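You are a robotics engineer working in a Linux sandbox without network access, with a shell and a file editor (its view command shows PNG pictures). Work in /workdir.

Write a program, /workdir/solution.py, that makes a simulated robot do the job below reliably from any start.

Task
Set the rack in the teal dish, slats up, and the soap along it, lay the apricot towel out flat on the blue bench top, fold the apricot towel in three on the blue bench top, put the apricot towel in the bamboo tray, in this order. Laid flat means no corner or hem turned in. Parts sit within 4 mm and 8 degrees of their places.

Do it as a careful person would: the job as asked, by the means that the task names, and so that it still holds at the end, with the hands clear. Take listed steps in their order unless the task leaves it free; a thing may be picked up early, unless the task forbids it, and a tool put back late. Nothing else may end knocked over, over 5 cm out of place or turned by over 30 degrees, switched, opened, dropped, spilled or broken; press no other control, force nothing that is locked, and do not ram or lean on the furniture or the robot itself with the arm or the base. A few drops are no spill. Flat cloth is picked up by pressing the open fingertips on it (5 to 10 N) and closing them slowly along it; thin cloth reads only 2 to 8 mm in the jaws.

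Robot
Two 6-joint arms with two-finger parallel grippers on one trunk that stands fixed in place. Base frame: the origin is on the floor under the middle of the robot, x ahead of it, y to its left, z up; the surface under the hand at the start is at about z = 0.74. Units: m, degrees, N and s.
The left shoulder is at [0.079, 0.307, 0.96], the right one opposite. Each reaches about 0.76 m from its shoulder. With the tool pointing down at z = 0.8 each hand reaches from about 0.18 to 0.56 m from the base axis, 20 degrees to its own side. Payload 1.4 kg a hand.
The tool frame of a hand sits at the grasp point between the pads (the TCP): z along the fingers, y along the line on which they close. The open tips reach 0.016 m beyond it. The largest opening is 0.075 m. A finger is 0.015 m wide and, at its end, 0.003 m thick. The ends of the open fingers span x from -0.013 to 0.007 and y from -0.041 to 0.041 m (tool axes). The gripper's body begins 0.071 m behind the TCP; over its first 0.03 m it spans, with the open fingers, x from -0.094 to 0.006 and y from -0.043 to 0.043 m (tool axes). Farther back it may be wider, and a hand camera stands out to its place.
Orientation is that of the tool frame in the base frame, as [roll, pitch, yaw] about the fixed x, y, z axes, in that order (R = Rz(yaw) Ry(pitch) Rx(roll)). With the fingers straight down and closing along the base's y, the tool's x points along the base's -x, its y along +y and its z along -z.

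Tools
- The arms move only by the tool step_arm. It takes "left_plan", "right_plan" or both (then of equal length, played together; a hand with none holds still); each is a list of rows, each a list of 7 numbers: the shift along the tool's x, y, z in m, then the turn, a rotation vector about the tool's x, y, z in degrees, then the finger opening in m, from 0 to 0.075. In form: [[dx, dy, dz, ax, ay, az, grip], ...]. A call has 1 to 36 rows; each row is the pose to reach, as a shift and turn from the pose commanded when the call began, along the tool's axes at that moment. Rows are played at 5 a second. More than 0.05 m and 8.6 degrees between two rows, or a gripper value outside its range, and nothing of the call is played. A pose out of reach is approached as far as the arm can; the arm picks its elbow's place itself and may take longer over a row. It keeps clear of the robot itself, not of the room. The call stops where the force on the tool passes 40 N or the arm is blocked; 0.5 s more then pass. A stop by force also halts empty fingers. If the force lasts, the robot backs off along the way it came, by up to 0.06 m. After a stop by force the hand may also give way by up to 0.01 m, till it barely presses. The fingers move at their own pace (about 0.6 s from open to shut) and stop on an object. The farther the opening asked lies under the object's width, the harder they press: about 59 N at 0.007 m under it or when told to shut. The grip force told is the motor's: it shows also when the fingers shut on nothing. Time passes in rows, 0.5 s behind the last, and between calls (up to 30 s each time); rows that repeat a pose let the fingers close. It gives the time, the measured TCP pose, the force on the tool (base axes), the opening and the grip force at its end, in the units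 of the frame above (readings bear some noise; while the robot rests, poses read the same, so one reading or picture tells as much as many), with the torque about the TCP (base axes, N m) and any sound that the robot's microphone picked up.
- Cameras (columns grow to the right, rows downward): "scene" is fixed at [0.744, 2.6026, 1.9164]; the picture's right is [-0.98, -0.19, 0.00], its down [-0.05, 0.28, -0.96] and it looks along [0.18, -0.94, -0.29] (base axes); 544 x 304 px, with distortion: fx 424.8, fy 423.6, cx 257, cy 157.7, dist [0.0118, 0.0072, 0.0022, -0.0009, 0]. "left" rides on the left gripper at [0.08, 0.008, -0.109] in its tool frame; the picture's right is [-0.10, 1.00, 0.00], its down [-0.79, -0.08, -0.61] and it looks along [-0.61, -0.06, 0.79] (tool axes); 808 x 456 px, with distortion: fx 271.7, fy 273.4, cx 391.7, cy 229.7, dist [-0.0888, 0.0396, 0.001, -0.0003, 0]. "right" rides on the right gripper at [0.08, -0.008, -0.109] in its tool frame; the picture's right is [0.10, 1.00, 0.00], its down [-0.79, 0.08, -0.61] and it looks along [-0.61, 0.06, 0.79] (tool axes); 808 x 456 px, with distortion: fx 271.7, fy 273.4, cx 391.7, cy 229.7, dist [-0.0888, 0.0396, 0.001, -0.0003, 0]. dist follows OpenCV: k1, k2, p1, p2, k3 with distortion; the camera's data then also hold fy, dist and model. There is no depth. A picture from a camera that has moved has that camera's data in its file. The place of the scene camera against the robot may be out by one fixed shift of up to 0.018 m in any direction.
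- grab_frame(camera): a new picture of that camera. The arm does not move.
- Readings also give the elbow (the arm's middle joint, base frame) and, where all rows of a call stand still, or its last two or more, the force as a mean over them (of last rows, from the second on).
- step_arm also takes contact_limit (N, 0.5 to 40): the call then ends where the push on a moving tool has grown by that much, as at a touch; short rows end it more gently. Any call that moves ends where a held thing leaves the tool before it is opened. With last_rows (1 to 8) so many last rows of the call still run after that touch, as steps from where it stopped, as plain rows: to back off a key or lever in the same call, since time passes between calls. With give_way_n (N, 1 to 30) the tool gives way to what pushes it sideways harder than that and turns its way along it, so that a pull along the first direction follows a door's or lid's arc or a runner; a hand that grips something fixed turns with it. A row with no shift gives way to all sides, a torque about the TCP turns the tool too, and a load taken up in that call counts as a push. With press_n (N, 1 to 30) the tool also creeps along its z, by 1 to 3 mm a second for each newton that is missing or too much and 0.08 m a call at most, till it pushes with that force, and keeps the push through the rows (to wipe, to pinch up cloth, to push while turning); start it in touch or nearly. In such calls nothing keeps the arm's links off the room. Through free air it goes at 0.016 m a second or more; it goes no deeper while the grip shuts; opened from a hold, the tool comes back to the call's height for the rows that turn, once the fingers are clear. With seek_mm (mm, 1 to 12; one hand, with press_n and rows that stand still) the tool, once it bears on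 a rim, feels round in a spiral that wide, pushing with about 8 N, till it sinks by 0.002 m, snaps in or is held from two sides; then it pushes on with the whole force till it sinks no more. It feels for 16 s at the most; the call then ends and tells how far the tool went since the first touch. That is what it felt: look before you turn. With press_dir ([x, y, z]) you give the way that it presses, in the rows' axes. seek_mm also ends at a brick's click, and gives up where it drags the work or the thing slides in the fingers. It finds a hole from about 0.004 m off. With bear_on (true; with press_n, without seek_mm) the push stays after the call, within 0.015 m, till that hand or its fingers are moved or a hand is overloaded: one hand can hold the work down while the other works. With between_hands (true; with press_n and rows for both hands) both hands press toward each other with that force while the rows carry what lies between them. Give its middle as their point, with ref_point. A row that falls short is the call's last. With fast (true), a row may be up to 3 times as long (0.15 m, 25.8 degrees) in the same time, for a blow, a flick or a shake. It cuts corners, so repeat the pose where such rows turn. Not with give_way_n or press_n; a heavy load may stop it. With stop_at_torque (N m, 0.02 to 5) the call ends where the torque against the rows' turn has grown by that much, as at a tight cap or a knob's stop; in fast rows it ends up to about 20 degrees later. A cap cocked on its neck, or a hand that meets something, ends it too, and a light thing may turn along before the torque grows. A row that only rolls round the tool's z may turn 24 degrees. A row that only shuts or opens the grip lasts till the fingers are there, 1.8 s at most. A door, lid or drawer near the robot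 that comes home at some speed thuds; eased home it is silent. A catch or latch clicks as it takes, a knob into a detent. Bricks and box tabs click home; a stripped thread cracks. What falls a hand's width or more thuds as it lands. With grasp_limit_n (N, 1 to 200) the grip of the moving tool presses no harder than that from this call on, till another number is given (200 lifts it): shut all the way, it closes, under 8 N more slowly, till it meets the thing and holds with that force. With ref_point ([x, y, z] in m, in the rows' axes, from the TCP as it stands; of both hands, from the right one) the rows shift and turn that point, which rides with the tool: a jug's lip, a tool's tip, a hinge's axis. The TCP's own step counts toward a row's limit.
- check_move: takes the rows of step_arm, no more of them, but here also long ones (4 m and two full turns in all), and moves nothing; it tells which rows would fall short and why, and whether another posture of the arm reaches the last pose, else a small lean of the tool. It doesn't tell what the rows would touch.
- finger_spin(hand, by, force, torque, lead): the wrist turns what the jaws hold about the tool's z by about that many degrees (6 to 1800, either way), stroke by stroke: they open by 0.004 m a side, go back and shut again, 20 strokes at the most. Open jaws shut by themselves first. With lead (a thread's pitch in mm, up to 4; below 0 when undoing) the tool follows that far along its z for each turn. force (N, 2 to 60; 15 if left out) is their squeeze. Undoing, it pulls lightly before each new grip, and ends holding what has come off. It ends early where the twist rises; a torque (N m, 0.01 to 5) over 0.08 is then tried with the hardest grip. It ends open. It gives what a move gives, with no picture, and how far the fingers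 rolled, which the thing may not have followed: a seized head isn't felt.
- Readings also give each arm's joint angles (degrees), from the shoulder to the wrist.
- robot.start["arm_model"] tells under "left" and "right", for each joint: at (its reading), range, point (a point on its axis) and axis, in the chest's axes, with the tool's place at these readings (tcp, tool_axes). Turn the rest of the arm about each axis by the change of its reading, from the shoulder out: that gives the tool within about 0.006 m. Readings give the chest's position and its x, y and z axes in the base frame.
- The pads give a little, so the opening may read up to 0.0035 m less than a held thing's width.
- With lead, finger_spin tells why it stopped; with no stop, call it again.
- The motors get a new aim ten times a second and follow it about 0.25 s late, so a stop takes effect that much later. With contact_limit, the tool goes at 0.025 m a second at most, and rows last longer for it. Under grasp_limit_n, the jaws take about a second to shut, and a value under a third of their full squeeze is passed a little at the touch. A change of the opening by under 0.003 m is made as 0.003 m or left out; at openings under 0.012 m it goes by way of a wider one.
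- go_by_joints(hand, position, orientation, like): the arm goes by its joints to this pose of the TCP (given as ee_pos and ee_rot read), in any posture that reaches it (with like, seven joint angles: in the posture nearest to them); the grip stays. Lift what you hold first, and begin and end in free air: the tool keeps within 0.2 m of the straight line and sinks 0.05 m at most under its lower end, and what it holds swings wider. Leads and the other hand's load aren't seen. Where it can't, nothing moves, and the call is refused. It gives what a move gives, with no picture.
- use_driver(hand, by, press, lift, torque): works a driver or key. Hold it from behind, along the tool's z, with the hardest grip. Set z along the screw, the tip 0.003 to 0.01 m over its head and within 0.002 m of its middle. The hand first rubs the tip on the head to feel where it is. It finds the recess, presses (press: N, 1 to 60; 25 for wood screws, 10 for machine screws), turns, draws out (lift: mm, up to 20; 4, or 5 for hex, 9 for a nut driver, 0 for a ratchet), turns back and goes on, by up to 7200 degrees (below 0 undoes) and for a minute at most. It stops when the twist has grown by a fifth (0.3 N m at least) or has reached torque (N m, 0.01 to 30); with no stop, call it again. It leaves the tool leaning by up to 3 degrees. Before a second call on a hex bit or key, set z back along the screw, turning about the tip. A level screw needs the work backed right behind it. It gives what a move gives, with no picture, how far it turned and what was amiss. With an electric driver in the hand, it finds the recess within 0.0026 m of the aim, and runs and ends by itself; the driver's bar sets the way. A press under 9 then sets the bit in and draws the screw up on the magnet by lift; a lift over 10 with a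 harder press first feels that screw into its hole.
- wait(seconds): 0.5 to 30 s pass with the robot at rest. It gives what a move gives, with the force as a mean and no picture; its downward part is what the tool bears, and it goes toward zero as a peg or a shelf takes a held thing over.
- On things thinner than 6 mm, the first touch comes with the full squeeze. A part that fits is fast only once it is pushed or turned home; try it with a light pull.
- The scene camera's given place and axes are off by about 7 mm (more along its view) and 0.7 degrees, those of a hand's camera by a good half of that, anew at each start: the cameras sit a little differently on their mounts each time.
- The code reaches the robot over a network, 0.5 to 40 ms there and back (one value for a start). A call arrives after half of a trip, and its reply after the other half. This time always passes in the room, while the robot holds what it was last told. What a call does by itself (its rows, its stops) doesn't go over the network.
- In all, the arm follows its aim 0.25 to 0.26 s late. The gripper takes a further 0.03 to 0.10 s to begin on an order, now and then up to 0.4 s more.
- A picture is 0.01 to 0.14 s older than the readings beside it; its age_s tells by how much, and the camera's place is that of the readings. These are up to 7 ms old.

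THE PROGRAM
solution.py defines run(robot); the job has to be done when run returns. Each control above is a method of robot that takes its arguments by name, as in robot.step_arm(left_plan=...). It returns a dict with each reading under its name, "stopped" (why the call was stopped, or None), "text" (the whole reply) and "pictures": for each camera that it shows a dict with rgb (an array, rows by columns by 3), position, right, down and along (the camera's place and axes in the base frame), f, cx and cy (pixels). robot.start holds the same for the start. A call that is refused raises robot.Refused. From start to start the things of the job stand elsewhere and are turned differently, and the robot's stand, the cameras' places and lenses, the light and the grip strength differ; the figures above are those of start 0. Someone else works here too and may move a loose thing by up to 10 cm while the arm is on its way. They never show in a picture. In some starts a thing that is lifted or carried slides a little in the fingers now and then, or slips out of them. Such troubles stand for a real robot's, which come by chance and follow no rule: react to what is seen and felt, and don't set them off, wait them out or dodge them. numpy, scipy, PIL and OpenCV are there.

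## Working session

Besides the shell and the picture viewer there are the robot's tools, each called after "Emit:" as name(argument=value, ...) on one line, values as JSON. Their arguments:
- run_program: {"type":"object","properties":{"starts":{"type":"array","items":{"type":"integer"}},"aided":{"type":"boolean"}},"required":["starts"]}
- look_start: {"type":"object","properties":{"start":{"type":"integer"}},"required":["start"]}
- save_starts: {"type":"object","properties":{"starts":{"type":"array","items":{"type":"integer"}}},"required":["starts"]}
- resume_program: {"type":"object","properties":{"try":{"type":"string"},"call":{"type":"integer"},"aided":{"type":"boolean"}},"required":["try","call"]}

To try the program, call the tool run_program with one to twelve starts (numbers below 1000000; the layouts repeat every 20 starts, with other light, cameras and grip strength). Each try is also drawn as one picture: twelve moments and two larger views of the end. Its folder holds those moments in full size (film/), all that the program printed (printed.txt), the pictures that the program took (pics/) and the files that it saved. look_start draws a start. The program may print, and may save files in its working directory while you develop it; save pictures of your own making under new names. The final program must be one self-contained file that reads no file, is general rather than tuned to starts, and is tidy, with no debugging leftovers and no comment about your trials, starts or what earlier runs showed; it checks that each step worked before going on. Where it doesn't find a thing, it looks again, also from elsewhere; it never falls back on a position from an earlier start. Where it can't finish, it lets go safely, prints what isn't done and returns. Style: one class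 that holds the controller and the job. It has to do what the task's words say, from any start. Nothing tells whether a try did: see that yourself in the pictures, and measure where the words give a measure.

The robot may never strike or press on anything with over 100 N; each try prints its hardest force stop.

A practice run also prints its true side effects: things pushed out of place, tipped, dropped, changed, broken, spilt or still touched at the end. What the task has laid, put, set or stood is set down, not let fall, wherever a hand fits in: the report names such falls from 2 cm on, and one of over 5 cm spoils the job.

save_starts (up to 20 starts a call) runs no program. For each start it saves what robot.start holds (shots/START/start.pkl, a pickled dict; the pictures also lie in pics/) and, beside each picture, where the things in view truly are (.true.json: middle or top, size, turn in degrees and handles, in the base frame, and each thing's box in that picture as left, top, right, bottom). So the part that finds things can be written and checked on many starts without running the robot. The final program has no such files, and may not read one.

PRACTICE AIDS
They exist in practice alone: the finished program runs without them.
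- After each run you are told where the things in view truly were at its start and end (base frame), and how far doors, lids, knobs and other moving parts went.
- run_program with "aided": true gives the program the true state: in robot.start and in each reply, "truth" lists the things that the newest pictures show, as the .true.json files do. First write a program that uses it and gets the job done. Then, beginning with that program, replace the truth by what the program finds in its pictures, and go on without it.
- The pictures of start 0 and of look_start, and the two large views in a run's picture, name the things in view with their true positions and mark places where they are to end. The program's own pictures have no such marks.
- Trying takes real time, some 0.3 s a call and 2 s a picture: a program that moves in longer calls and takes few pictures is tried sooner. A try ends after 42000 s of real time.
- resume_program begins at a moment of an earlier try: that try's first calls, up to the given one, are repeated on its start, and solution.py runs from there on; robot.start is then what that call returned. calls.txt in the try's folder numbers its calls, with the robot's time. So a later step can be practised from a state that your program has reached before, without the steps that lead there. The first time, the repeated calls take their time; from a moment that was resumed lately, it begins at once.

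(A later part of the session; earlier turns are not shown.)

```bash
cd /workdir/dev; cat part2_vision.py
```

```text
    # ------------------------------------------------------------------ pictures

    @staticmethod
    def picture_axes(picture):
        u, _, vt = np.linalg.svd(np.array([picture["right"], picture["down"], picture["along"]], float).T)
        return u @ vt

    @staticmethod
    def sample(image, pixels):
        pixels = np.asarray(pixels, np.float32)
        values = cv2.remap(image, pixels.reshape(len(pixels), -1, 2), None, cv2.INTER_LINEAR,
                           borderMode=cv2.BORDER_REPLICATE)
        return values.reshape(pixels.shape[:-1] + image.shape[2:])

    @staticmethod
    def rays(view, pixels):
        """Directions (x, y, 1) in the camera's frame, by the lens figures as told."""
        picture = view.picture
        if not len(pixels):
            return np.zeros((0, 3))
        matrix = np.array([[picture["f"], 0, picture["cx"]], [0, picture["fy"], picture["cy"]], [0, 0, 1.0]])
        flat = cv2.undistortPointsIter(np.asarray(pixels, float).reshape(-1, 1, 2), matrix,
                                       np.asarray(picture["dist"], float), None, None, (3, 25, 1e-6)).reshape(-1, 2)
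        return np.c_[flat, np.ones(len(flat))]

    def aim(self, view, arm, play):
        """Set the view's tool and camera pose and lens correction from an arm model."""
        shift, axes = self.mount[view.hand]
        view.tool = self.forward(view.hand, view.q + arm[:6] + play)
        view.place = view.tool[0] + view.tool[1] @ (shift + arm[6:9] / 1000)
        view.axes = view.tool[1] @ axes @ turn(arm[9:12])
        view.scale = np.array([1 + arm[12] / 100] * 2 + [1.0])
        view.shift = np.r_[arm[13:15] / view.picture["f"], 0.0]

    @staticmethod
    def project(view, points):
        """Pixels of points in the base frame; points out of view land far outside the picture."""
        picture = view.picture
        local = (np.atleast_2d(points) - view.place) @ view.axes
        depth = np.maximum(local[:, 2], 0.4 * np.hypot(local[:, 0], local[:, 1]) + 1e-6)
        x, y, _ = ((local / depth[:, None] - view.shift) / view.scale).T
        k1, k2, p1, p2, k3 = picture["dist"]
        r2 = x * x + y * y
        radial = 1 + r2 * (k1 + r2 * (k2 + r2 * k3))
        return np.c_[picture["f"] * (x * radial + 2 * p1 * x * y + p2 * (r2 + 2 * x * x)) + picture["cx"],
                     picture["fy"] * (y * radial + p1 * (r2 + 2 * y * y) + 2 * p2 * x * y) + picture["cy"]]

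    def cast(self, view, pixels, height=0.0):
        """Where pixels meet the level at a height over the bench top."""
        way = (self.rays(view, pixels) * view.scale + view.shift) @ view.axes.T
        return view.place + way * ((TOP + height - view.place[2]) / np.minimum(way[:, 2], -1e-3))[:, None]

    def over_bench(self, points, margin=0.0):
        place, axes = self.thing("bench")
        return (np.abs((np.atleast_2d(points) - place) @ axes)[:, :2] < np.array(SIZE["bench"][:2]) / 2 + margin).all(1)

    def fingers_in(self, view):
        """Where the hand's own fingers may be in its picture; they mirror the towel dimly."""
        mask = np.zeros(view.picture["rgb"].shape[:2], np.uint8)
        for side in (-1, 1):
            points = (FINGER + [0, self.width(view.hand) / 2, 0]) * [1, side, 1]
            pixels = self.project(view, view.tool[0] + points @ view.tool[1].T).clip(-2000, 3000).astype(np.int32)
            cv2.fillConvexPoly(mask, cv2.convexHull(pixels), 1)
        return cv2.dilate(mask, np.ones((21, 21), np.uint8)) > 0

    def sort_colours(self, view):
        """Take the picture's colours relative to the bench's, and mark what has which colour."""
        smooth = cv2.GaussianBlur(view.picture["rgb"].astype(np.float32), (0, 0), 0.8) + 6.0
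        rows, columns = np.indices(smooth.shape[:2], dtype=np.float32)
        outward = ((columns - view.picture["cx"]) ** 2 + (rows - view.picture["cy"]) ** 2) / 400.0 ** 2
        grid = np.s_[4::8, 4::8]
        ground = self.cast(view, np.c_[columns[grid].ravel(), rows[grid].ravel()])
        if "bench" in self.found:
            inner = self.over_bench(ground, -0.03)
        else:
            inner = (np.abs(ground[:, 0] - 0.58) < 0.22) & (np.abs(ground[:, 1] - 0.1) < 0.4)
        logs, far = np.log(smooth[grid].reshape(-1, 3)), outward[grid].ravel()
        tint = logs[:, [0, 2]] - logs[:, 1:2]
        colour = self.bench_colour.get(view.hand)
        level = np.log(150.0)
        if inner.sum() > 30:
            inner &= (logs[:, 1] > np.percentile(logs[inner, 1], 90) - 0.7)
            clipped = logs.max(1) > np.log(252.0)
            if colour is None:
                colour = np.array([np.median(tint[inner & ~clipped if (inner & ~clipped).sum() > 30 else inner], axis=0), [0.0, 0.0]])
            basis = np.c_[np.ones(len(far)), far]
            for spread in (0.1, 0.07, 0.06):
                near = inner & (np.abs(tint - basis @ colour) < spread).all(1)
                unclipped = near & ~clipped
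                a = basis[unclipped]
                colour = colour + np.linalg.solve(a.T @ a + 30 * np.eye(2), a.T @ (tint[unclipped] - a @ colour))
            if near.sum() > 30:
                level = np.median(logs[near, 1])
                self.bench_colour[view.hand] = colour
        if colour is None:
            raise RuntimeError("the bench is not in view")
        tints = np.exp(colour[0] + outward[..., None] * colour[1]).astype(np.float32)
        view.relative = smooth / (np.float32(np.exp(level)) * np.dstack([tints[..., 0], np.ones_like(rows), tints[..., 1]]))
        r, g, b = np.moveaxis(view.relative, 2, 0)
        red, blue = np.log(r / g), np.log(b / g)
        glare = (smooth[..., 2] > 252) & (smooth[..., 0] < smooth[..., 1] + 2) & (smooth[..., 1] > 215)
        view.dark = view.relative.max(2) < 0.45
        view.mask = {
            "bench": ((red < 0.09) & (red > -0.15) & (np.abs(blue) < 0.09) & (g > 0.35)) | glare,
            "dish": (red < -0.17) & (blue < -0.02) & (g > 0.16),
            "soap": (red > 0.11) & (blue > -0.045) & (red + 2.2 * blue > 0.09) & (r > 0.5) & ~glare,
            "basket": (red > 0.0) & (red < 0.19) & (blue < -0.17) & (blue < -0.06 - red) & (g > 0.3),
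            "wood": (red > 0.2) & (blue < -0.22) & (red < 0.3 - 0.35 * blue) & (red > -0.42 * blue) & (g > 0.25),
            "towel": (red > 0.42) & (blue < -0.27) & (red > 0.3 - 0.35 * blue) & (blue < -0.42 * red) & (r > 0.2),
        }
        view.mask["towel"] &= (r > 0.8) | ~self.fingers_in(view)
        view.mask["wood or towel"] = (smooth[..., 0] > 256) & (blue < -0.2) & (red > 0.12)
        view.mask["basket"] &= ~view.mask["wood or towel"]
        view.mask["wood"] |= view.mask["wood or towel"]
        coarse = self.over_bench(ground).reshape(rows[grid].shape).astype(np.uint8)
        view.mask["basket"] &= cv2.resize(coarse, rows.shape[::-1], interpolation=cv2.INTER_NEAREST) > 0
        view.mask["rack"] = view.mask["tray"] = view.mask["wood"]
        view.contrast = {"bench": g + b - r, "dish": g - r, "soap": r + b - 2 * g, "rack": r - b, "tray": r - b,
                         "basket": g - b, "towel": r - b}

    def outline(self, view, name, region, beside):
        """Rays through the region's outline, at the places where the mask beside lies outside it."""
        contours, _ = cv2.findContours(region, cv2.RETR_EXTERNAL, cv2.CHAIN_APPROX_NONE)
        if not contours:
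            return np.zeros((0, 3))
        pixels = np.vstack(contours)[:, 0].astype(np.float32)
        if name != "bench":
            filled = cv2.fillConvexPoly(np.zeros_like(region), cv2.convexHull(pixels.astype(np.int32)), 1)
            if name == "rack":
                core = cv2.erode(filled, np.ones((5, 5), np.uint8))
                pixels = pixels[core[pixels[:, 1].astype(int), pixels[:, 0].astype(int)] == 0]
                region = filled
        pixels = pixels[(pixels > 4).all(1) & (pixels < np.array(region.shape[::-1]) - 5).all(1)]
        pixels = pixels[::6 if name in ("bench", "tray", "basket") else max(2, len(pixels) // 130)]
        if len(pixels) < 4:
            return np.zeros((0, 3))
        soft = cv2.blur(region.astype(np.float32), (7, 7))
        normal = np.stack([self.sample(soft, pixels - d) - self.sample(soft, pixels + d) for d in 2 * np.eye(2)], 1)
        normal /= np.linalg.norm(normal, axis=1, keepdims=True) + 1e-9
        steps = np.arange(-4.0, 4.1, 0.5)
        profile = self.sample(view.contrast[name], pixels[:, None] + normal[:, None] * steps[:, None])
        fall = profile[:, :-2] - profile[:, 2:]
        fall = np.maximum(fall - 0.45 * fall.max(1, keepdims=True), 0) + 1e-9
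        if name == "dish":
            fall *= np.cumsum(fall[:, ::-1], 1)[:, ::-1] < 0.8 * fall.sum(1, keepdims=True) + fall
        offset = (fall * steps[1:-1]).sum(1) / fall.sum(1)
        keep = (np.abs(offset) < 2.9) & (self.sample(beside.astype(np.float32), pixels + 5 * normal) > 0.5)
        return self.rays(view, (pixels + normal * offset[:, None])[keep])

    def fingertips(self, view):
        """Once for each hand: rays through both fingertips, with the points in the tool frame that they show."""
        opening, found, shifts = self.width(view.hand), [], []
        if opening < 0.06 or view.hand in self.tips_known:
            return []
        for side in (-1, 1):
            point = np.array([0.006, side * (opening / 2 + 0.0017), TIP[2]])
            u, v = self.project(view, view.tool[0] + view.tool[1] @ point)[0].round().astype(int)
            window = np.s_[v - 28:v + 36, u - 30:u + 30]
            patch = cv2.resize(view.relative[window].max(2), None, fx=4, fy=4)
            behind, finger = np.percentile(patch, 75), np.percentile(patch, 4)
            _, labels = cv2.connectedComponents((patch < (behind + finger) / 2).astype(np.uint8))
            if behind < 2 * finger or not labels[-1].any():
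                continue
            ys, xs = np.nonzero(labels == np.bincount(labels[-1][labels[-1] > 0]).argmax())
            top = ys.min()
            if not 8 < top < len(patch) - 45 or not 11 < np.ptp(xs[ys == top + 40]) / 4 < 17:
                continue
            pixel = [u - 30 + xs[ys == top + 8].mean() / 4 - 0.375, v - 28 + top / 4 - 0.5]
            if view.mask["bench"][int(pixel[1]) - 8:int(pixel[1]) - 4, int(pixel[0]) - 5:int(pixel[0]) + 6].all():
                found.append((self.rays(view, [pixel])[0], point))
                shifts.append(np.subtract(pixel, (u, v)))
        if len(found) < 2 or np.linalg.norm(shifts[0] - shifts[1]) > 10:
            return []
        self.tips_known.add(view.hand)
        return found

    # ------------------------------------------------------------------ fitting outlines

    def thing(self, name, values=None):
        """Pose of a thing that stands on the bench."""
        x, y, yaw = self.state[SLOT[name]] if values is None else values
        return np.array([x / 1000, y / 1000, TOP]), rot(2, yaw)

    @staticmethod
    def pair(view, name, pose, rays, gate):
        """Pair outline rays with the nearest edges of the thing's shape; drop those over gate pixels off."""
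        local = (SHAPE[name] @ pose[1].T + pose[0] - view.place) @ view.axes
        true = rays * view.scale + view.shift
        if name == "bench":
            x, y, _ = (view.place - pose[0]) @ pose[1]
            near, right, left = (int(v) for v in (x > SHAPE[name][0, 0], y > SHAPE[name][0, 1], y < SHAPE[name][2, 1]))
            edges = np.array([(near, 2 + near), (right, 4 + right), (2 + left, 6 + left), (5, 7)])
            a, b = local[edges[:, 0]], local[edges[:, 1]]
            normal = np.cross(a, b)
            off = np.abs(true @ normal.T) / np.hypot(normal[:, 0], normal[:, 1])
            off[(true @ np.cross(normal, a).T < 0) | (true @ np.cross(b, normal).T < 0)] = 9.0
            nearest, off = off.argmin(1), off.min(1)
        else:
            flat = local[:, :2] / np.maximum(local[:, 2:], 0.01)
            hull = cv2.convexHull(flat.astype(np.float32), returnPoints=False)[:, 0]
            edges = np.c_[hull, np.roll(hull, -1)]
            along = flat[edges[:, 1]] - flat[edges[:, 0]]
            normal = along[:, ::-1] * [1, -1] / (np.linalg.norm(along, axis=1, keepdims=True) + 1e-9)
            off = true[:, :2] @ normal.T - (normal * flat[edges[:, 0]]).sum(1)
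            nearest, off = off.argmax(1), np.abs(off.max(1))
        keep = off * view.picture["f"] < gate
        return rays[keep], edges[nearest[keep]]

    @staticmethod
    def misfit(view, name, pose, rays, edges):
        """Pixel distances of paired rays from their edges."""
        local = (SHAPE[name] @ pose[1].T + pose[0] - view.place) @ view.axes
        a, b = local[edges[:, 0]], local[edges[:, 1]]
        normal = a[:, [1, 2, 0]] * b[:, [2, 0, 1]] - a[:, [2, 0, 1]] * b[:, [1, 2, 0]]
        return ((normal * (rays * view.scale + view.shift)).sum(1) * view.picture["f"]
                / (np.hypot(normal[:, 0], normal[:, 1]) + 1e-12))

    def fit(self, view, name, rays, start, spread, gates=(60, 30, 15, 8, 5, 3, 3)):
        """Fit a thing's pose to its outline; spread: how far (mm, degrees) it may move along and about its axes."""
        spread = np.asarray(spread, float)
        free, change = np.flatnonzero(spread), np.zeros(6)

        def pose(c):
            return start[0] + start[1] @ c[:3] / 1000, start[1] @ turn(c[3:])

        information = np.diag(spread[free] ** -2.0)
        for gate in gates:
            paired = self.pair(view, name, pose(change), rays, gate)
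            error = self.misfit(view, name, pose(change), *paired)
            slope = np.stack([(self.misfit(view, name, pose(change + 0.05 * np.eye(6)[i]), *paired) - error) / 0.05
                              for i in free], 1)
            weighted = slope.T / (4.0 + (6.0 * error / gate) ** 2)
            information = weighted @ slope + np.diag(spread[free] ** -2.0)
            change[free] -= np.linalg.solve(information, weighted @ error + change[free] / spread[free] ** 2)
        doubt = np.zeros(6)
        doubt[free] = np.sqrt(np.diag(np.linalg.inv(information)))
        return SimpleNamespace(pose=pose(change), rays=rays, doubt=doubt,
                               agreeing=len(self.pair(view, name, pose(change), rays, 3.0)[0]))

    def patches(self, view, name):
        """The patches of a thing's colour that lie over the bench: (mask, middle, length, width)."""
        mask = cv2.morphologyEx(view.mask[name].astype(np.uint8), cv2.MORPH_OPEN, np.ones((2, 2), np.uint8))
        gap = {"rack": 7, "dish": 41, "basket": 41}.get(name, 1)
        joined = cv2.dilate(mask, np.ones((gap, gap), np.uint8))
        _, labels, stats, middles = cv2.connectedComponentsWithStats(joined)
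        found = []
        for i in 1 + np.argsort(-stats[1:, 4])[:10]:
            region = ((labels == i) & (mask > 0)).astype(np.uint8)
            if region.sum() < 120 or not self.over_bench(self.cast(view, middles[i:i + 1], 0.02), 0.01)[0]:
                continue
            ground = self.cast(view, cv2.convexHull(cv2.findNonZero(region))[:, 0], 0.7 * SIZE[name][2])
            middle, sides, _ = cv2.minAreaRect(ground[:, :2].astype(np.float32))
            found.append((region, np.array(middle), max(sides), min(sides)))
        return found

    def search(self, view, name, height=0.0, beside=None):
        """Find a thing that stands at a height over the bench, wherever it is in the picture."""
        length, width, _ = SIZE[name]
        best = None
        for region, middle, long_side, short_side in self.patches(view, name):
            if not (0.7 * length < long_side < 1.15 * length + 0.04 and 0.5 * width < short_side < 1.15 * width + 0.04):
                continue
            rays = self.outline(view, name, region, view.mask["bench"] if beside is None else beside)
            if len(rays) < 20:
                continue
            for yaw in (0, 45, 90, 135):
                match = self.fit(view, name, rays, (at(middle, height), rot(2, yaw)), [60, 60, 6, 0, 0, 40])
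                sure = match.doubt[:2].max() < 3 and match.doubt[5] < 3
                if sure and match.agreeing > max(0.8 * len(rays), best.agreeing if best else 0):
                    best = match
        return best

    def track(self, view, name, pose, spread, beside=None, margin=14):
        """Find a thing near where it is expected, also if only part of it shows."""
        hull = cv2.convexHull(self.project(view, SHAPE[name] @ pose[1].T + pose[0]).clip(-2000, 3000).astype(np.int32))
        near = cv2.fillConvexPoly(np.zeros(view.dark.shape, np.uint8), hull, 1)
        near = cv2.dilate(near, np.ones((2 * margin + 1,) * 2, np.uint8))
        region = cv2.morphologyEx(view.mask[name].astype(np.uint8) & near, cv2.MORPH_OPEN, np.ones((2, 2), np.uint8))
        if region.sum() < 100:
            return None
        rays = self.outline(view, name, region, view.mask["bench"] if beside is None else beside)
        if len(rays) < 15:
            return None
        match = self.fit(view, name, rays, pose, spread, (margin + 4, margin, 8, 5, 3, 3))
        return match if match.agreeing > max(14, 0.6 * len(rays)) else None

    def place_bench(self, view, rays):
        """A first guess of the bench's place, from its outline."""
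        def score(x, y):
            pose = self.thing("bench", (x, y, 0.0))
            error = self.misfit(view, "bench", pose, *self.pair(view, "bench", pose, rays, 30))
            return (1 - (error / 30) ** 2).sum()

        guesses = [(x, y) for x in range(440, 801, 30) for y in range(-150, 401, 30)]
        self.state[SLOT["bench"]] = (*max(guesses, key=lambda guess: score(*guess)), 0.0)
        self.found.add("bench")

    def adjust(self, view, seen, tips, gates):
        """One Kalman update of the arm model and the things' places; seen: {name: (rays, guessed place)}.

        Each picture has its own joint play, and each thing may have jumped since the last one.
        """
        loose = [name for name in seen if name != "bench"]
        play = slice(SLOTS, SLOTS + 6)
        jump = {name: slice(play.stop + 3 * i, play.stop + 3 * i + 3) for i, name in enumerate(loose)}
        prior = np.r_[self.state, np.zeros(6 + 3 * len(loose))]
        z = np.r_[view.state, view.play, np.zeros(3 * len(loose))]
        for name in loose:
            z[jump[name]] = seen[name][1] - z[SLOT[name]]
        jump_spread = {name: np.array([100.0, 100.0, 60.0]) for name in loose}
        known = np.linalg.inv(self.covariance)
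        arm = SLOT[view.hand]

        def pose(v, name):
            return self.thing(name, v[SLOT[name]] + (v[jump[name]] if name in jump else 0.0))

        def errors(v, pairs):
            self.aim(view, v[arm], v[play])
            parts = [self.misfit(view, name, pose(v, name), *pairs[name]) for name in seen]
            for ray, point in tips:
                local = (view.tool[0] + view.tool[1] @ point - view.place) @ view.axes
                parts.append((local / local[2] - ray * view.scale - view.shift)[:2] * view.picture["f"])
            return np.concatenate(parts)

        for count, gate in enumerate(gates):
            self.aim(view, z[arm], z[play])
            pairs = {name: self.pair(view, name, pose(z, name), seen[name][0], gate) for name in seen}
            error = errors(z, pairs)
            slope = np.zeros((len(error), len(z)))
            for i in np.r_[(arm, *(SLOT[name] for name in seen))]:
                slope[:, i] = (errors(z + 0.02 * (np.arange(len(z)) == i), pairs) - error) / 0.02
            slope[:, play] = slope[:, arm][:, :6]
            for name in loose:
                slope[:, jump[name]] = slope[:, SLOT[name]]
            noise = np.concatenate([np.full(len(pairs[name][0]), max(EDGE_NOISE[name], gate / 1.5)) for name in seen])
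            weight = np.r_[noise ** -2.0 / (1 + (2.5 * error[:len(noise)] / gate) ** 2), np.full(2 * len(tips), 3.0)]
            belief = block_diag(known, np.diag(np.concatenate([JOINT_PLAY, *jump_spread.values()]) ** -2.0))
            covariance = np.linalg.inv(belief + (slope.T * weight) @ slope)
            z = z - covariance @ (belief @ (z - prior) + (slope.T * weight) @ error)
            if count == len(gates) - 3:
                for name in loose:
                    doubt = covariance[jump[name], jump[name]] + np.eye(3)
                    if name in self.found and z[jump[name]] @ np.linalg.solve(doubt, z[jump[name]]) < 12:
                        jump_spread[name] = np.array([0.6, 0.6, 0.5])
        merge = np.eye(SLOTS, len(z))
        for name in loose:
            merge[SLOT[name], jump[name]] = np.eye(3)
        view.state, view.play = merge @ z, z[play]
        self.aim(view, z[arm], view.play)
        return merge @ covariance @ merge.T

    def look(self, hand):
        """Take a picture, refine the model with it and note which things it shows."""
        picture = self.robot.grab_frame(camera=hand)["pictures"][hand]
        shift, axes = self.mount[hand]
        tool_axes = self.picture_axes(picture) @ axes.T
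        view = SimpleNamespace(hand=hand, picture=picture, play=np.zeros(6),
                               q=self.inverse(hand, picture["position"] - tool_axes @ shift, tool_axes)[0])
        self.aim(view, self.state[SLOT[hand]], view.play)
        self.sort_colours(view)
        bench = cv2.morphologyEx(view.mask["bench"].astype(np.uint8), cv2.MORPH_OPEN, np.ones((3, 3), np.uint8))
        _, labels, stats, _ = cv2.connectedComponentsWithStats(bench)
        bench = ((stats[:, 4] > 1500)[labels] & (labels > 0)).astype(np.uint8)
        rays = self.outline(view, "bench", bench, ~(view.mask["towel"] | view.mask["wood"]))
        if "bench" not in self.found:
            self.place_bench(view, rays)
        seen, tips, view.state = {"bench": (rays, None)}, self.fingertips(view), self.state
        joints = np.arange(6) + SLOT[hand].start
        self.covariance[joints, joints] += (0.3 * JOINT_PLAY) ** 2
        rough = self.covariance[joints, joints].sum() > 5
        self.adjust(view, seen, tips, (45, 45, 30, 20, 12, 8, 5) if rough else (14, 9, 5))
        for name in sorted(self.on_bench):
            match = None
            if name in self.found:
                match = self.track(view, name, self.thing(name, view.state[SLOT[name]]), [12, 12, 2, 0, 0, 6])
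            if match is None or match.agreeing < 0.8 * len(match.rays):
                match = self.search(view, name) or match
            if match and unit(view.place - match.pose[0])[2] > 0.5:
                yaw, before = heading(match.pose[1][:, 0]), self.state[SLOT[name]][2]
                seen[name] = (match.rays, np.r_[match.pose[0][:2] * 1000, before + wrap(yaw - before, 90 if name == "basket" else 180)])
        self.covariance = self.adjust(view, seen, tips, (10, 6, 4, 3, 3))
        self.state, self.play[hand] = view.state, view.play
        self.found |= set(seen)
        view.seen, view.evidence = set(seen), seen
        return view
```

```bash
cd /workdir/dev; cat part3_parts.py
```

```text
    # ------------------------------------------------------------------ finding things

    def survey(self):
        """Look over the bench from several postures, so that both arms are modelled."""
        for x, y, z, yaw in ((0.32, 0.22, 0.99, -10), (0.42, 0.27, 0.97, -75), (0.36, 0.16, 0.92, 20)):
            self.follow({hand: [(np.array([x, 0.04 + y * SIDE[hand], z]), facing(yaw * SIDE[hand]), OPEN)]
                         for hand in HANDS}, hold=1)
            for hand in HANDS:
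                self.look(hand)

    def park(self, hands):
        """Take hands up and out of the way."""
        hands = [hand for hand in hands if np.linalg.norm(self.pose(hand)[0] - self.rest_pose(hand)[0]) > 0.03]
        if hands:
            self.rise(hands, 0.12)
            self.follow({hand: [(*self.rest_pose(hand), None)] for hand in hands})

    def lookouts(self, first):
        """Pictures of the bench from one place after another, beginning with the given hand."""
        for x, y, z, yaw, tilt in ((0.33, 0.13, 0.95, -10, 0), (0.42, 0.3, 0.98, -60, 10), (0.3, 0.3, 0.99, 15, 5),
                                   (0.5, 0.1, 0.98, -25, 25), (0.26, 0.05, 0.93, -30, 0), (0.55, 0.35, 0.98, 10, 25)):
            for hand in (first, OTHER[first]):
                self.park([OTHER[hand]])
                self.rise([hand], 0.12)
                self.move(hand, np.array([x, y * SIDE[hand], z]), facing(yaw * SIDE[hand], tilt), hold=1)
                yield self.look(hand)

    def find(self, name, hand):
        """Look from place to place until a thing that stands on the bench is seen."""
        if not any(name in view.seen for view in self.lookouts(hand)):
            raise RuntimeError(f"the {name} is not to be seen")

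    # ------------------------------------------------------------------ rack and soap

    def place_of(self, name):
        """Where a part belongs."""
        place, axes = self.thing("dish")
        return at(place + axes @ self.rack_offset * (0.7 if name == "soap" else 0.0), SEAT[name]), axes

    @staticmethod
    def grasp_pose(pose, flip, tilt, above=0.0):
        """TCP pose for taking a part by its long sides."""
        axes = facing(heading(pose[1][:, 0]) + flip, tilt)
        return pose[0] + [0, 0, GRASP_HEIGHT + above] - axes @ TIP, axes

    def plan_carry(self, source, target, hands=HANDS):
        """The hand, the flips at both ends and the tilt that best reach both poses, or None."""
        options = []
        for hand in hands:
            for tilt in (0, 8, -8, 16, 24, 32):
                ends = [max((min(self.slack(hand, *self.grasp_pose(pose, flip, tilt, above)) for above in (0.0, 0.06)), flip)
                            for flip in (0, 180)) for pose in (source, target)]
                room = min(ends[0][0], ends[1][0])
                if room > 3:
                    options.append((min(room, 18) - 0.3 * abs(tilt), hand, ends[0][1], ends[1][1], tilt))
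        return max(options)[1:] if options else None

    def distance(self, name, points):
        """How far points lie outside a thing, seen from above."""
        place, axes = self.thing(name)
        beyond = np.abs((points - place) @ axes)[..., :2] - np.array(SIZE[name][:2]) / 2
        return np.linalg.norm(np.maximum(beyond, 0), axis=-1) + np.minimum(beyond.max(-1), 0)

    def room_for_part(self, spot, source):
        """Whether a part that comes from source can be set down at a spot."""
        return self.distance("bench", spot) < -0.06 and all(
            self.distance(name, spot) > 0.07 or np.linalg.norm(self.thing(name)[0] - source) < 0.01 for name in self.on_bench)

    def halfway(self, source, target):
        """A free spot on the bench from which a part can be carried on, where no single carry does it."""
        near = self.thing("bench")[0][0] - SIZE["bench"][0] / 2
        spots = [(at((x, y), 0.0), rot(2, yaw)) for x in np.arange(near + 0.07, 0.62, 0.03)
                 for y in self.thing("bench")[0][1] + np.arange(-0.2, 0.16, 0.03) for yaw in (0, 45, 90, 135)]
        for spot in sorted(spots, key=lambda spot: np.linalg.norm(spot[0] - [0.4, 0.0, TOP])):
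            if self.room_for_part(spot[0], source[0]) and self.plan_carry(source, spot) and self.plan_carry(spot, target):
                return spot
        raise RuntimeError("a part is out of reach")

    def part_seen(self, view, name):
        """A part's pose in the picture: on the bench, or in or on the dish."""
        if name in view.seen:
            return self.thing(name)
        beside = view.mask["bench"] | view.mask["dish"] | (view.mask["wood"] & (name == "soap"))
        match = self.track(view, name, self.place_of(name), [12, 12, 4, 8, 8, 8], beside, margin=24)
        if match is None or match.agreeing < 0.75 * len(match.rays):
            match = self.search(view, name, SEAT[name], beside) or match
        if match is None or self.distance("dish", match.pose[0]) > 0.02:
            match = self.search(view, name)
        if match is None or match.doubt[:2].max() > 2.5:
            return None
        return match.pose

    def pick(self, name, source, target):
        """Take a part up. Returns (hand, the part's pose in the tool frame), or None with empty hands."""
        opening = SIZE[name][1] + 0.016
        for _ in range(6):
            plan = self.plan_carry(source, target) or self.plan_carry(source, self.halfway(source, target))
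            hand, flip, _, tilt = plan
            hover = self.grasp_pose(source, flip, tilt, 0.035)
            self.park([OTHER[hand]])
            if np.linalg.norm(self.pose(hand)[0] - hover[0]) > 0.02 or np.linalg.norm(turn_of(hover[1] @ self.pose(hand)[1].T)) > 12:
                self.rise([hand], 0.08)
                self.move(hand, hover[0] + [0, 0, 0.04], hover[1], opening)
            self.move(hand, *hover, opening, pace=0.025, hold=1)
            seen = self.part_seen(self.look(hand), name)
            if seen is None:
                return None
            twist = wrap(heading(seen[1][:, 0]) - heading(source[1][:, 0]), 180)
            near = np.linalg.norm(seen[0] - source[0]) < 0.008 and abs(twist) < 8
            source = seen[0], rot(2, heading(source[1][:, 0]) + twist)
            if near:
                break
        else:
            return None
        grasp = self.grasp_pose(source, flip, tilt)
        self.settle(hand, *self.grasp_pose(source, flip, tilt, 0.016), 0.002, 3)
        if not self.move(hand, *grasp, pace=0.006, contact_limit=8):
            self.settle(hand, *grasp, 0.0008, 4)
        if abs(self.pose(hand)[0][2] - grasp[0][2]) < 0.003:
            self.set_grip([hand], 0.0, 6, grasp_limit_n=25)
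            place, axes = self.pose(hand)
            inside = axes.T @ (source[0] + [0, 0, 0.012] - place) * [1, 0, 1] - axes.T @ [0, 0, 0.012]
            if self.holds(hand, name):
                self.on_bench.discard(name)
                self.move(hand, place + [0, 0, TOP + CARRY_HEIGHT - source[0][2]], axes)
                return hand, (inside, grasp[1].T @ source[1])
        self.set_grip([hand], OPEN, 3)
        self.rise([hand], 0.08)
        return None

    def holds(self, hand, name):
        return -0.007 < self.width(hand) - SIZE[name][1] < 0.006

    def held_pose(self, view, name, held):
        """A held part's pose in the tool frame, corrected by the picture."""
        place, axes = view.tool
        beside = view.mask["bench"] | view.mask["dish"] | (view.mask["wood"] & (name == "soap"))
        match = self.track(view, name, (place + axes @ held[0], axes @ held[1]), [10, 2, 3, 1.5, 6, 2], beside, margin=30)
        return held if match is None else (axes.T @ (match.pose[0] - place), axes.T @ match.pose[1])

    def carry_pose(self, hand, held, target, above):
        """TCP pose that has the held part level, that high over the target."""
        poses = []
        for flip in (0, 180):
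            axes = target[1] @ rot(2, flip) @ held[1].T
            poses.append((target[0] + [0, 0, above] - axes @ held[0], axes))
        return max(poses, key=lambda pose: self.slack(hand, *pose))

    def put(self, hand, name, held, spot=None):
        """Carry the held part to its place, or to a spot on the bench, and set it down."""
        clear, low = (0.018 if name == "rack" else 0.01), 0.0015
        above, trims = clear, 0
        for attempt in range(14):
            target = spot or self.place_of(name)
            far = np.linalg.norm((self.tip(hand) - target[0])[:2]) > 0.018
            if far:
                above = clear
            goal = self.carry_pose(hand, held, target, TOP + CARRY_HEIGHT - target[0][2] if far else above)
            if self.slack(hand, *goal) < 0 and not spot:
                spot = self.halfway_in_hand(hand, held)
                continue
            if far:
                self.rise([hand], CARRY_HEIGHT + GRASP_HEIGHT)
                self.move(hand, *goal, pace=0.025, hold=1)
            else:
                self.settle(hand, *goal, *((0.0015, 2) if above == clear else (0.0008, 4)))
            if not self.holds(hand, name):
                break
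            view = self.look(hand)
            held = self.held_pose(view, name, held)
            if not spot and "dish" not in view.seen:
                self.rise([hand], 0.09 + 0.005 * attempt)
                self.look(hand)
                above = clear
                continue
            target = spot or self.place_of(name)
            off = self.carry_pose(hand, held, target, above)[0] - self.pose(hand)[0]
            if far or np.linalg.norm(off) > (0.004 if above == clear else 0.006):
                above = clear
            elif above == clear:
                self.settle(hand, *self.carry_pose(hand, held, target, clear - 0.003), 0.001, 4)
                self.settle(hand, *self.carry_pose(hand, held, target, 0.005), 0.0012, 2)
                if self.pose(hand)[0][2] < self.carry_pose(hand, held, target, 0.009)[0][2]:
                    above = low
            elif np.hypot(*off[:2]) < 0.0012 + 0.0003 * trims:
                break
            else:
                trims += 1
        else:
            self.lower_part(hand)
        self.set_grip([hand], SIZE[name][1] + 0.01, 3)
        place = self.pose(hand)[0]
        self.follow({hand: [(place + [0, 0, 0.02], None, None), (place + [0, 0, 0.045], None, OPEN)]}, pace=0.012, hold=2)

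    def lower_part(self, hand):
        """Go straight down with a held part till it touches."""
        self.move(hand, self.pose(hand)[0] - [0, 0, self.tip(hand)[2] - TOP - GRASP_HEIGHT], contact_limit=4)

    def halfway_in_hand(self, hand, held):
        """A free spot on the bench that the hand reaches with the part as it holds it."""
        place, axes = self.pose(hand)
        spots = [(at(place + rot(2, a)[:, 0] * r, 0.0), rot(2, heading((axes @ held[1])[:, 0])))
                 for r in (0.0, 0.04, 0.08, 0.12, 0.16) for a in range(0, 360, 30)]
        for spot in spots:
            if self.room_for_part(spot[0], place) and self.slack(hand, *self.carry_pose(hand, held, spot, 0.02)) > 3:
                return spot
        raise RuntimeError("no free spot for a part")

    def sits(self, name, pose, within, turned):
        """Whether a part with that pose lies level in its place."""
        place, axes = self.place_of(name)
        off, twist = pose[0] - place, wrap(heading(pose[1][:, 0]) - heading(axes[:, 0]), 180)
        return abs(off[2]) < 0.004 and pose[1][2, 2] > np.cos(np.radians(5)) and np.hypot(*off[:2]) < within and abs(twist) < turned

    def seat(self, name, source):
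        """Bring a part from a pose, if that is known, to its place and check it there; again if it isn't well within the limits."""
        hand = "right" if name == "rack" else "left"
        for attempt in range(8):
            if "dish" not in self.found:
                self.find("dish", hand)
            if source is None:
                source = next(filter(None, (self.part_seen(view, name) for view in self.lookouts(hand))), None)
            if source is None:
                raise RuntimeError(f"the {name} is not to be seen")
            taken = self.pick(name, source, self.place_of(name))
            if taken:
                hand, held = taken
                direct = self.slack(hand, *self.carry_pose(hand, held, self.place_of(name), 0.02)) > 0
                self.put(hand, name, held, None if direct else self.halfway(source, self.place_of(name)))
            view = self.look(hand)
            source = self.part_seen(view, name) if taken else None
            if source is not None and "dish" in view.seen and self.sits(name, source, 0.0022 + 0.0003 * attempt, 4.5):
                if name == "rack":
                    place, axes = self.place_of(name)
                    self.rack_offset = axes.T @ (source[0] - place) * [1, 1, 0]
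                return
        raise RuntimeError(f"the {name} would not sit in its place")

    def check_parts(self):
        """Look whether the soap is still in its place; if not, seat it again, after the rack if that is out as well."""
        for above in (0.05, 0.065, 0.04):
            place = self.place_of("soap")
            hand, flip, _, tilt = self.plan_carry(place, place) or ("left", 0, 0, 24)
            self.make_room(OTHER[hand])
            self.rise([hand], 0.09)
            self.move(hand, *self.grasp_pose(place, flip, tilt, above), OPEN, hold=1)
            view = self.look(hand)
            soap = self.part_seen(view, "soap")
            if soap is not None and self.sits("soap", soap, 0.0036, 7):
                return
        if soap is None or self.distance("dish", soap[0]) > 0.02:
            rack = self.part_seen(view, "rack")
            if rack is None or not self.sits("rack", rack, 0.0036, 7):
                self.seat("rack", rack)
        self.seat("soap", soap)
```

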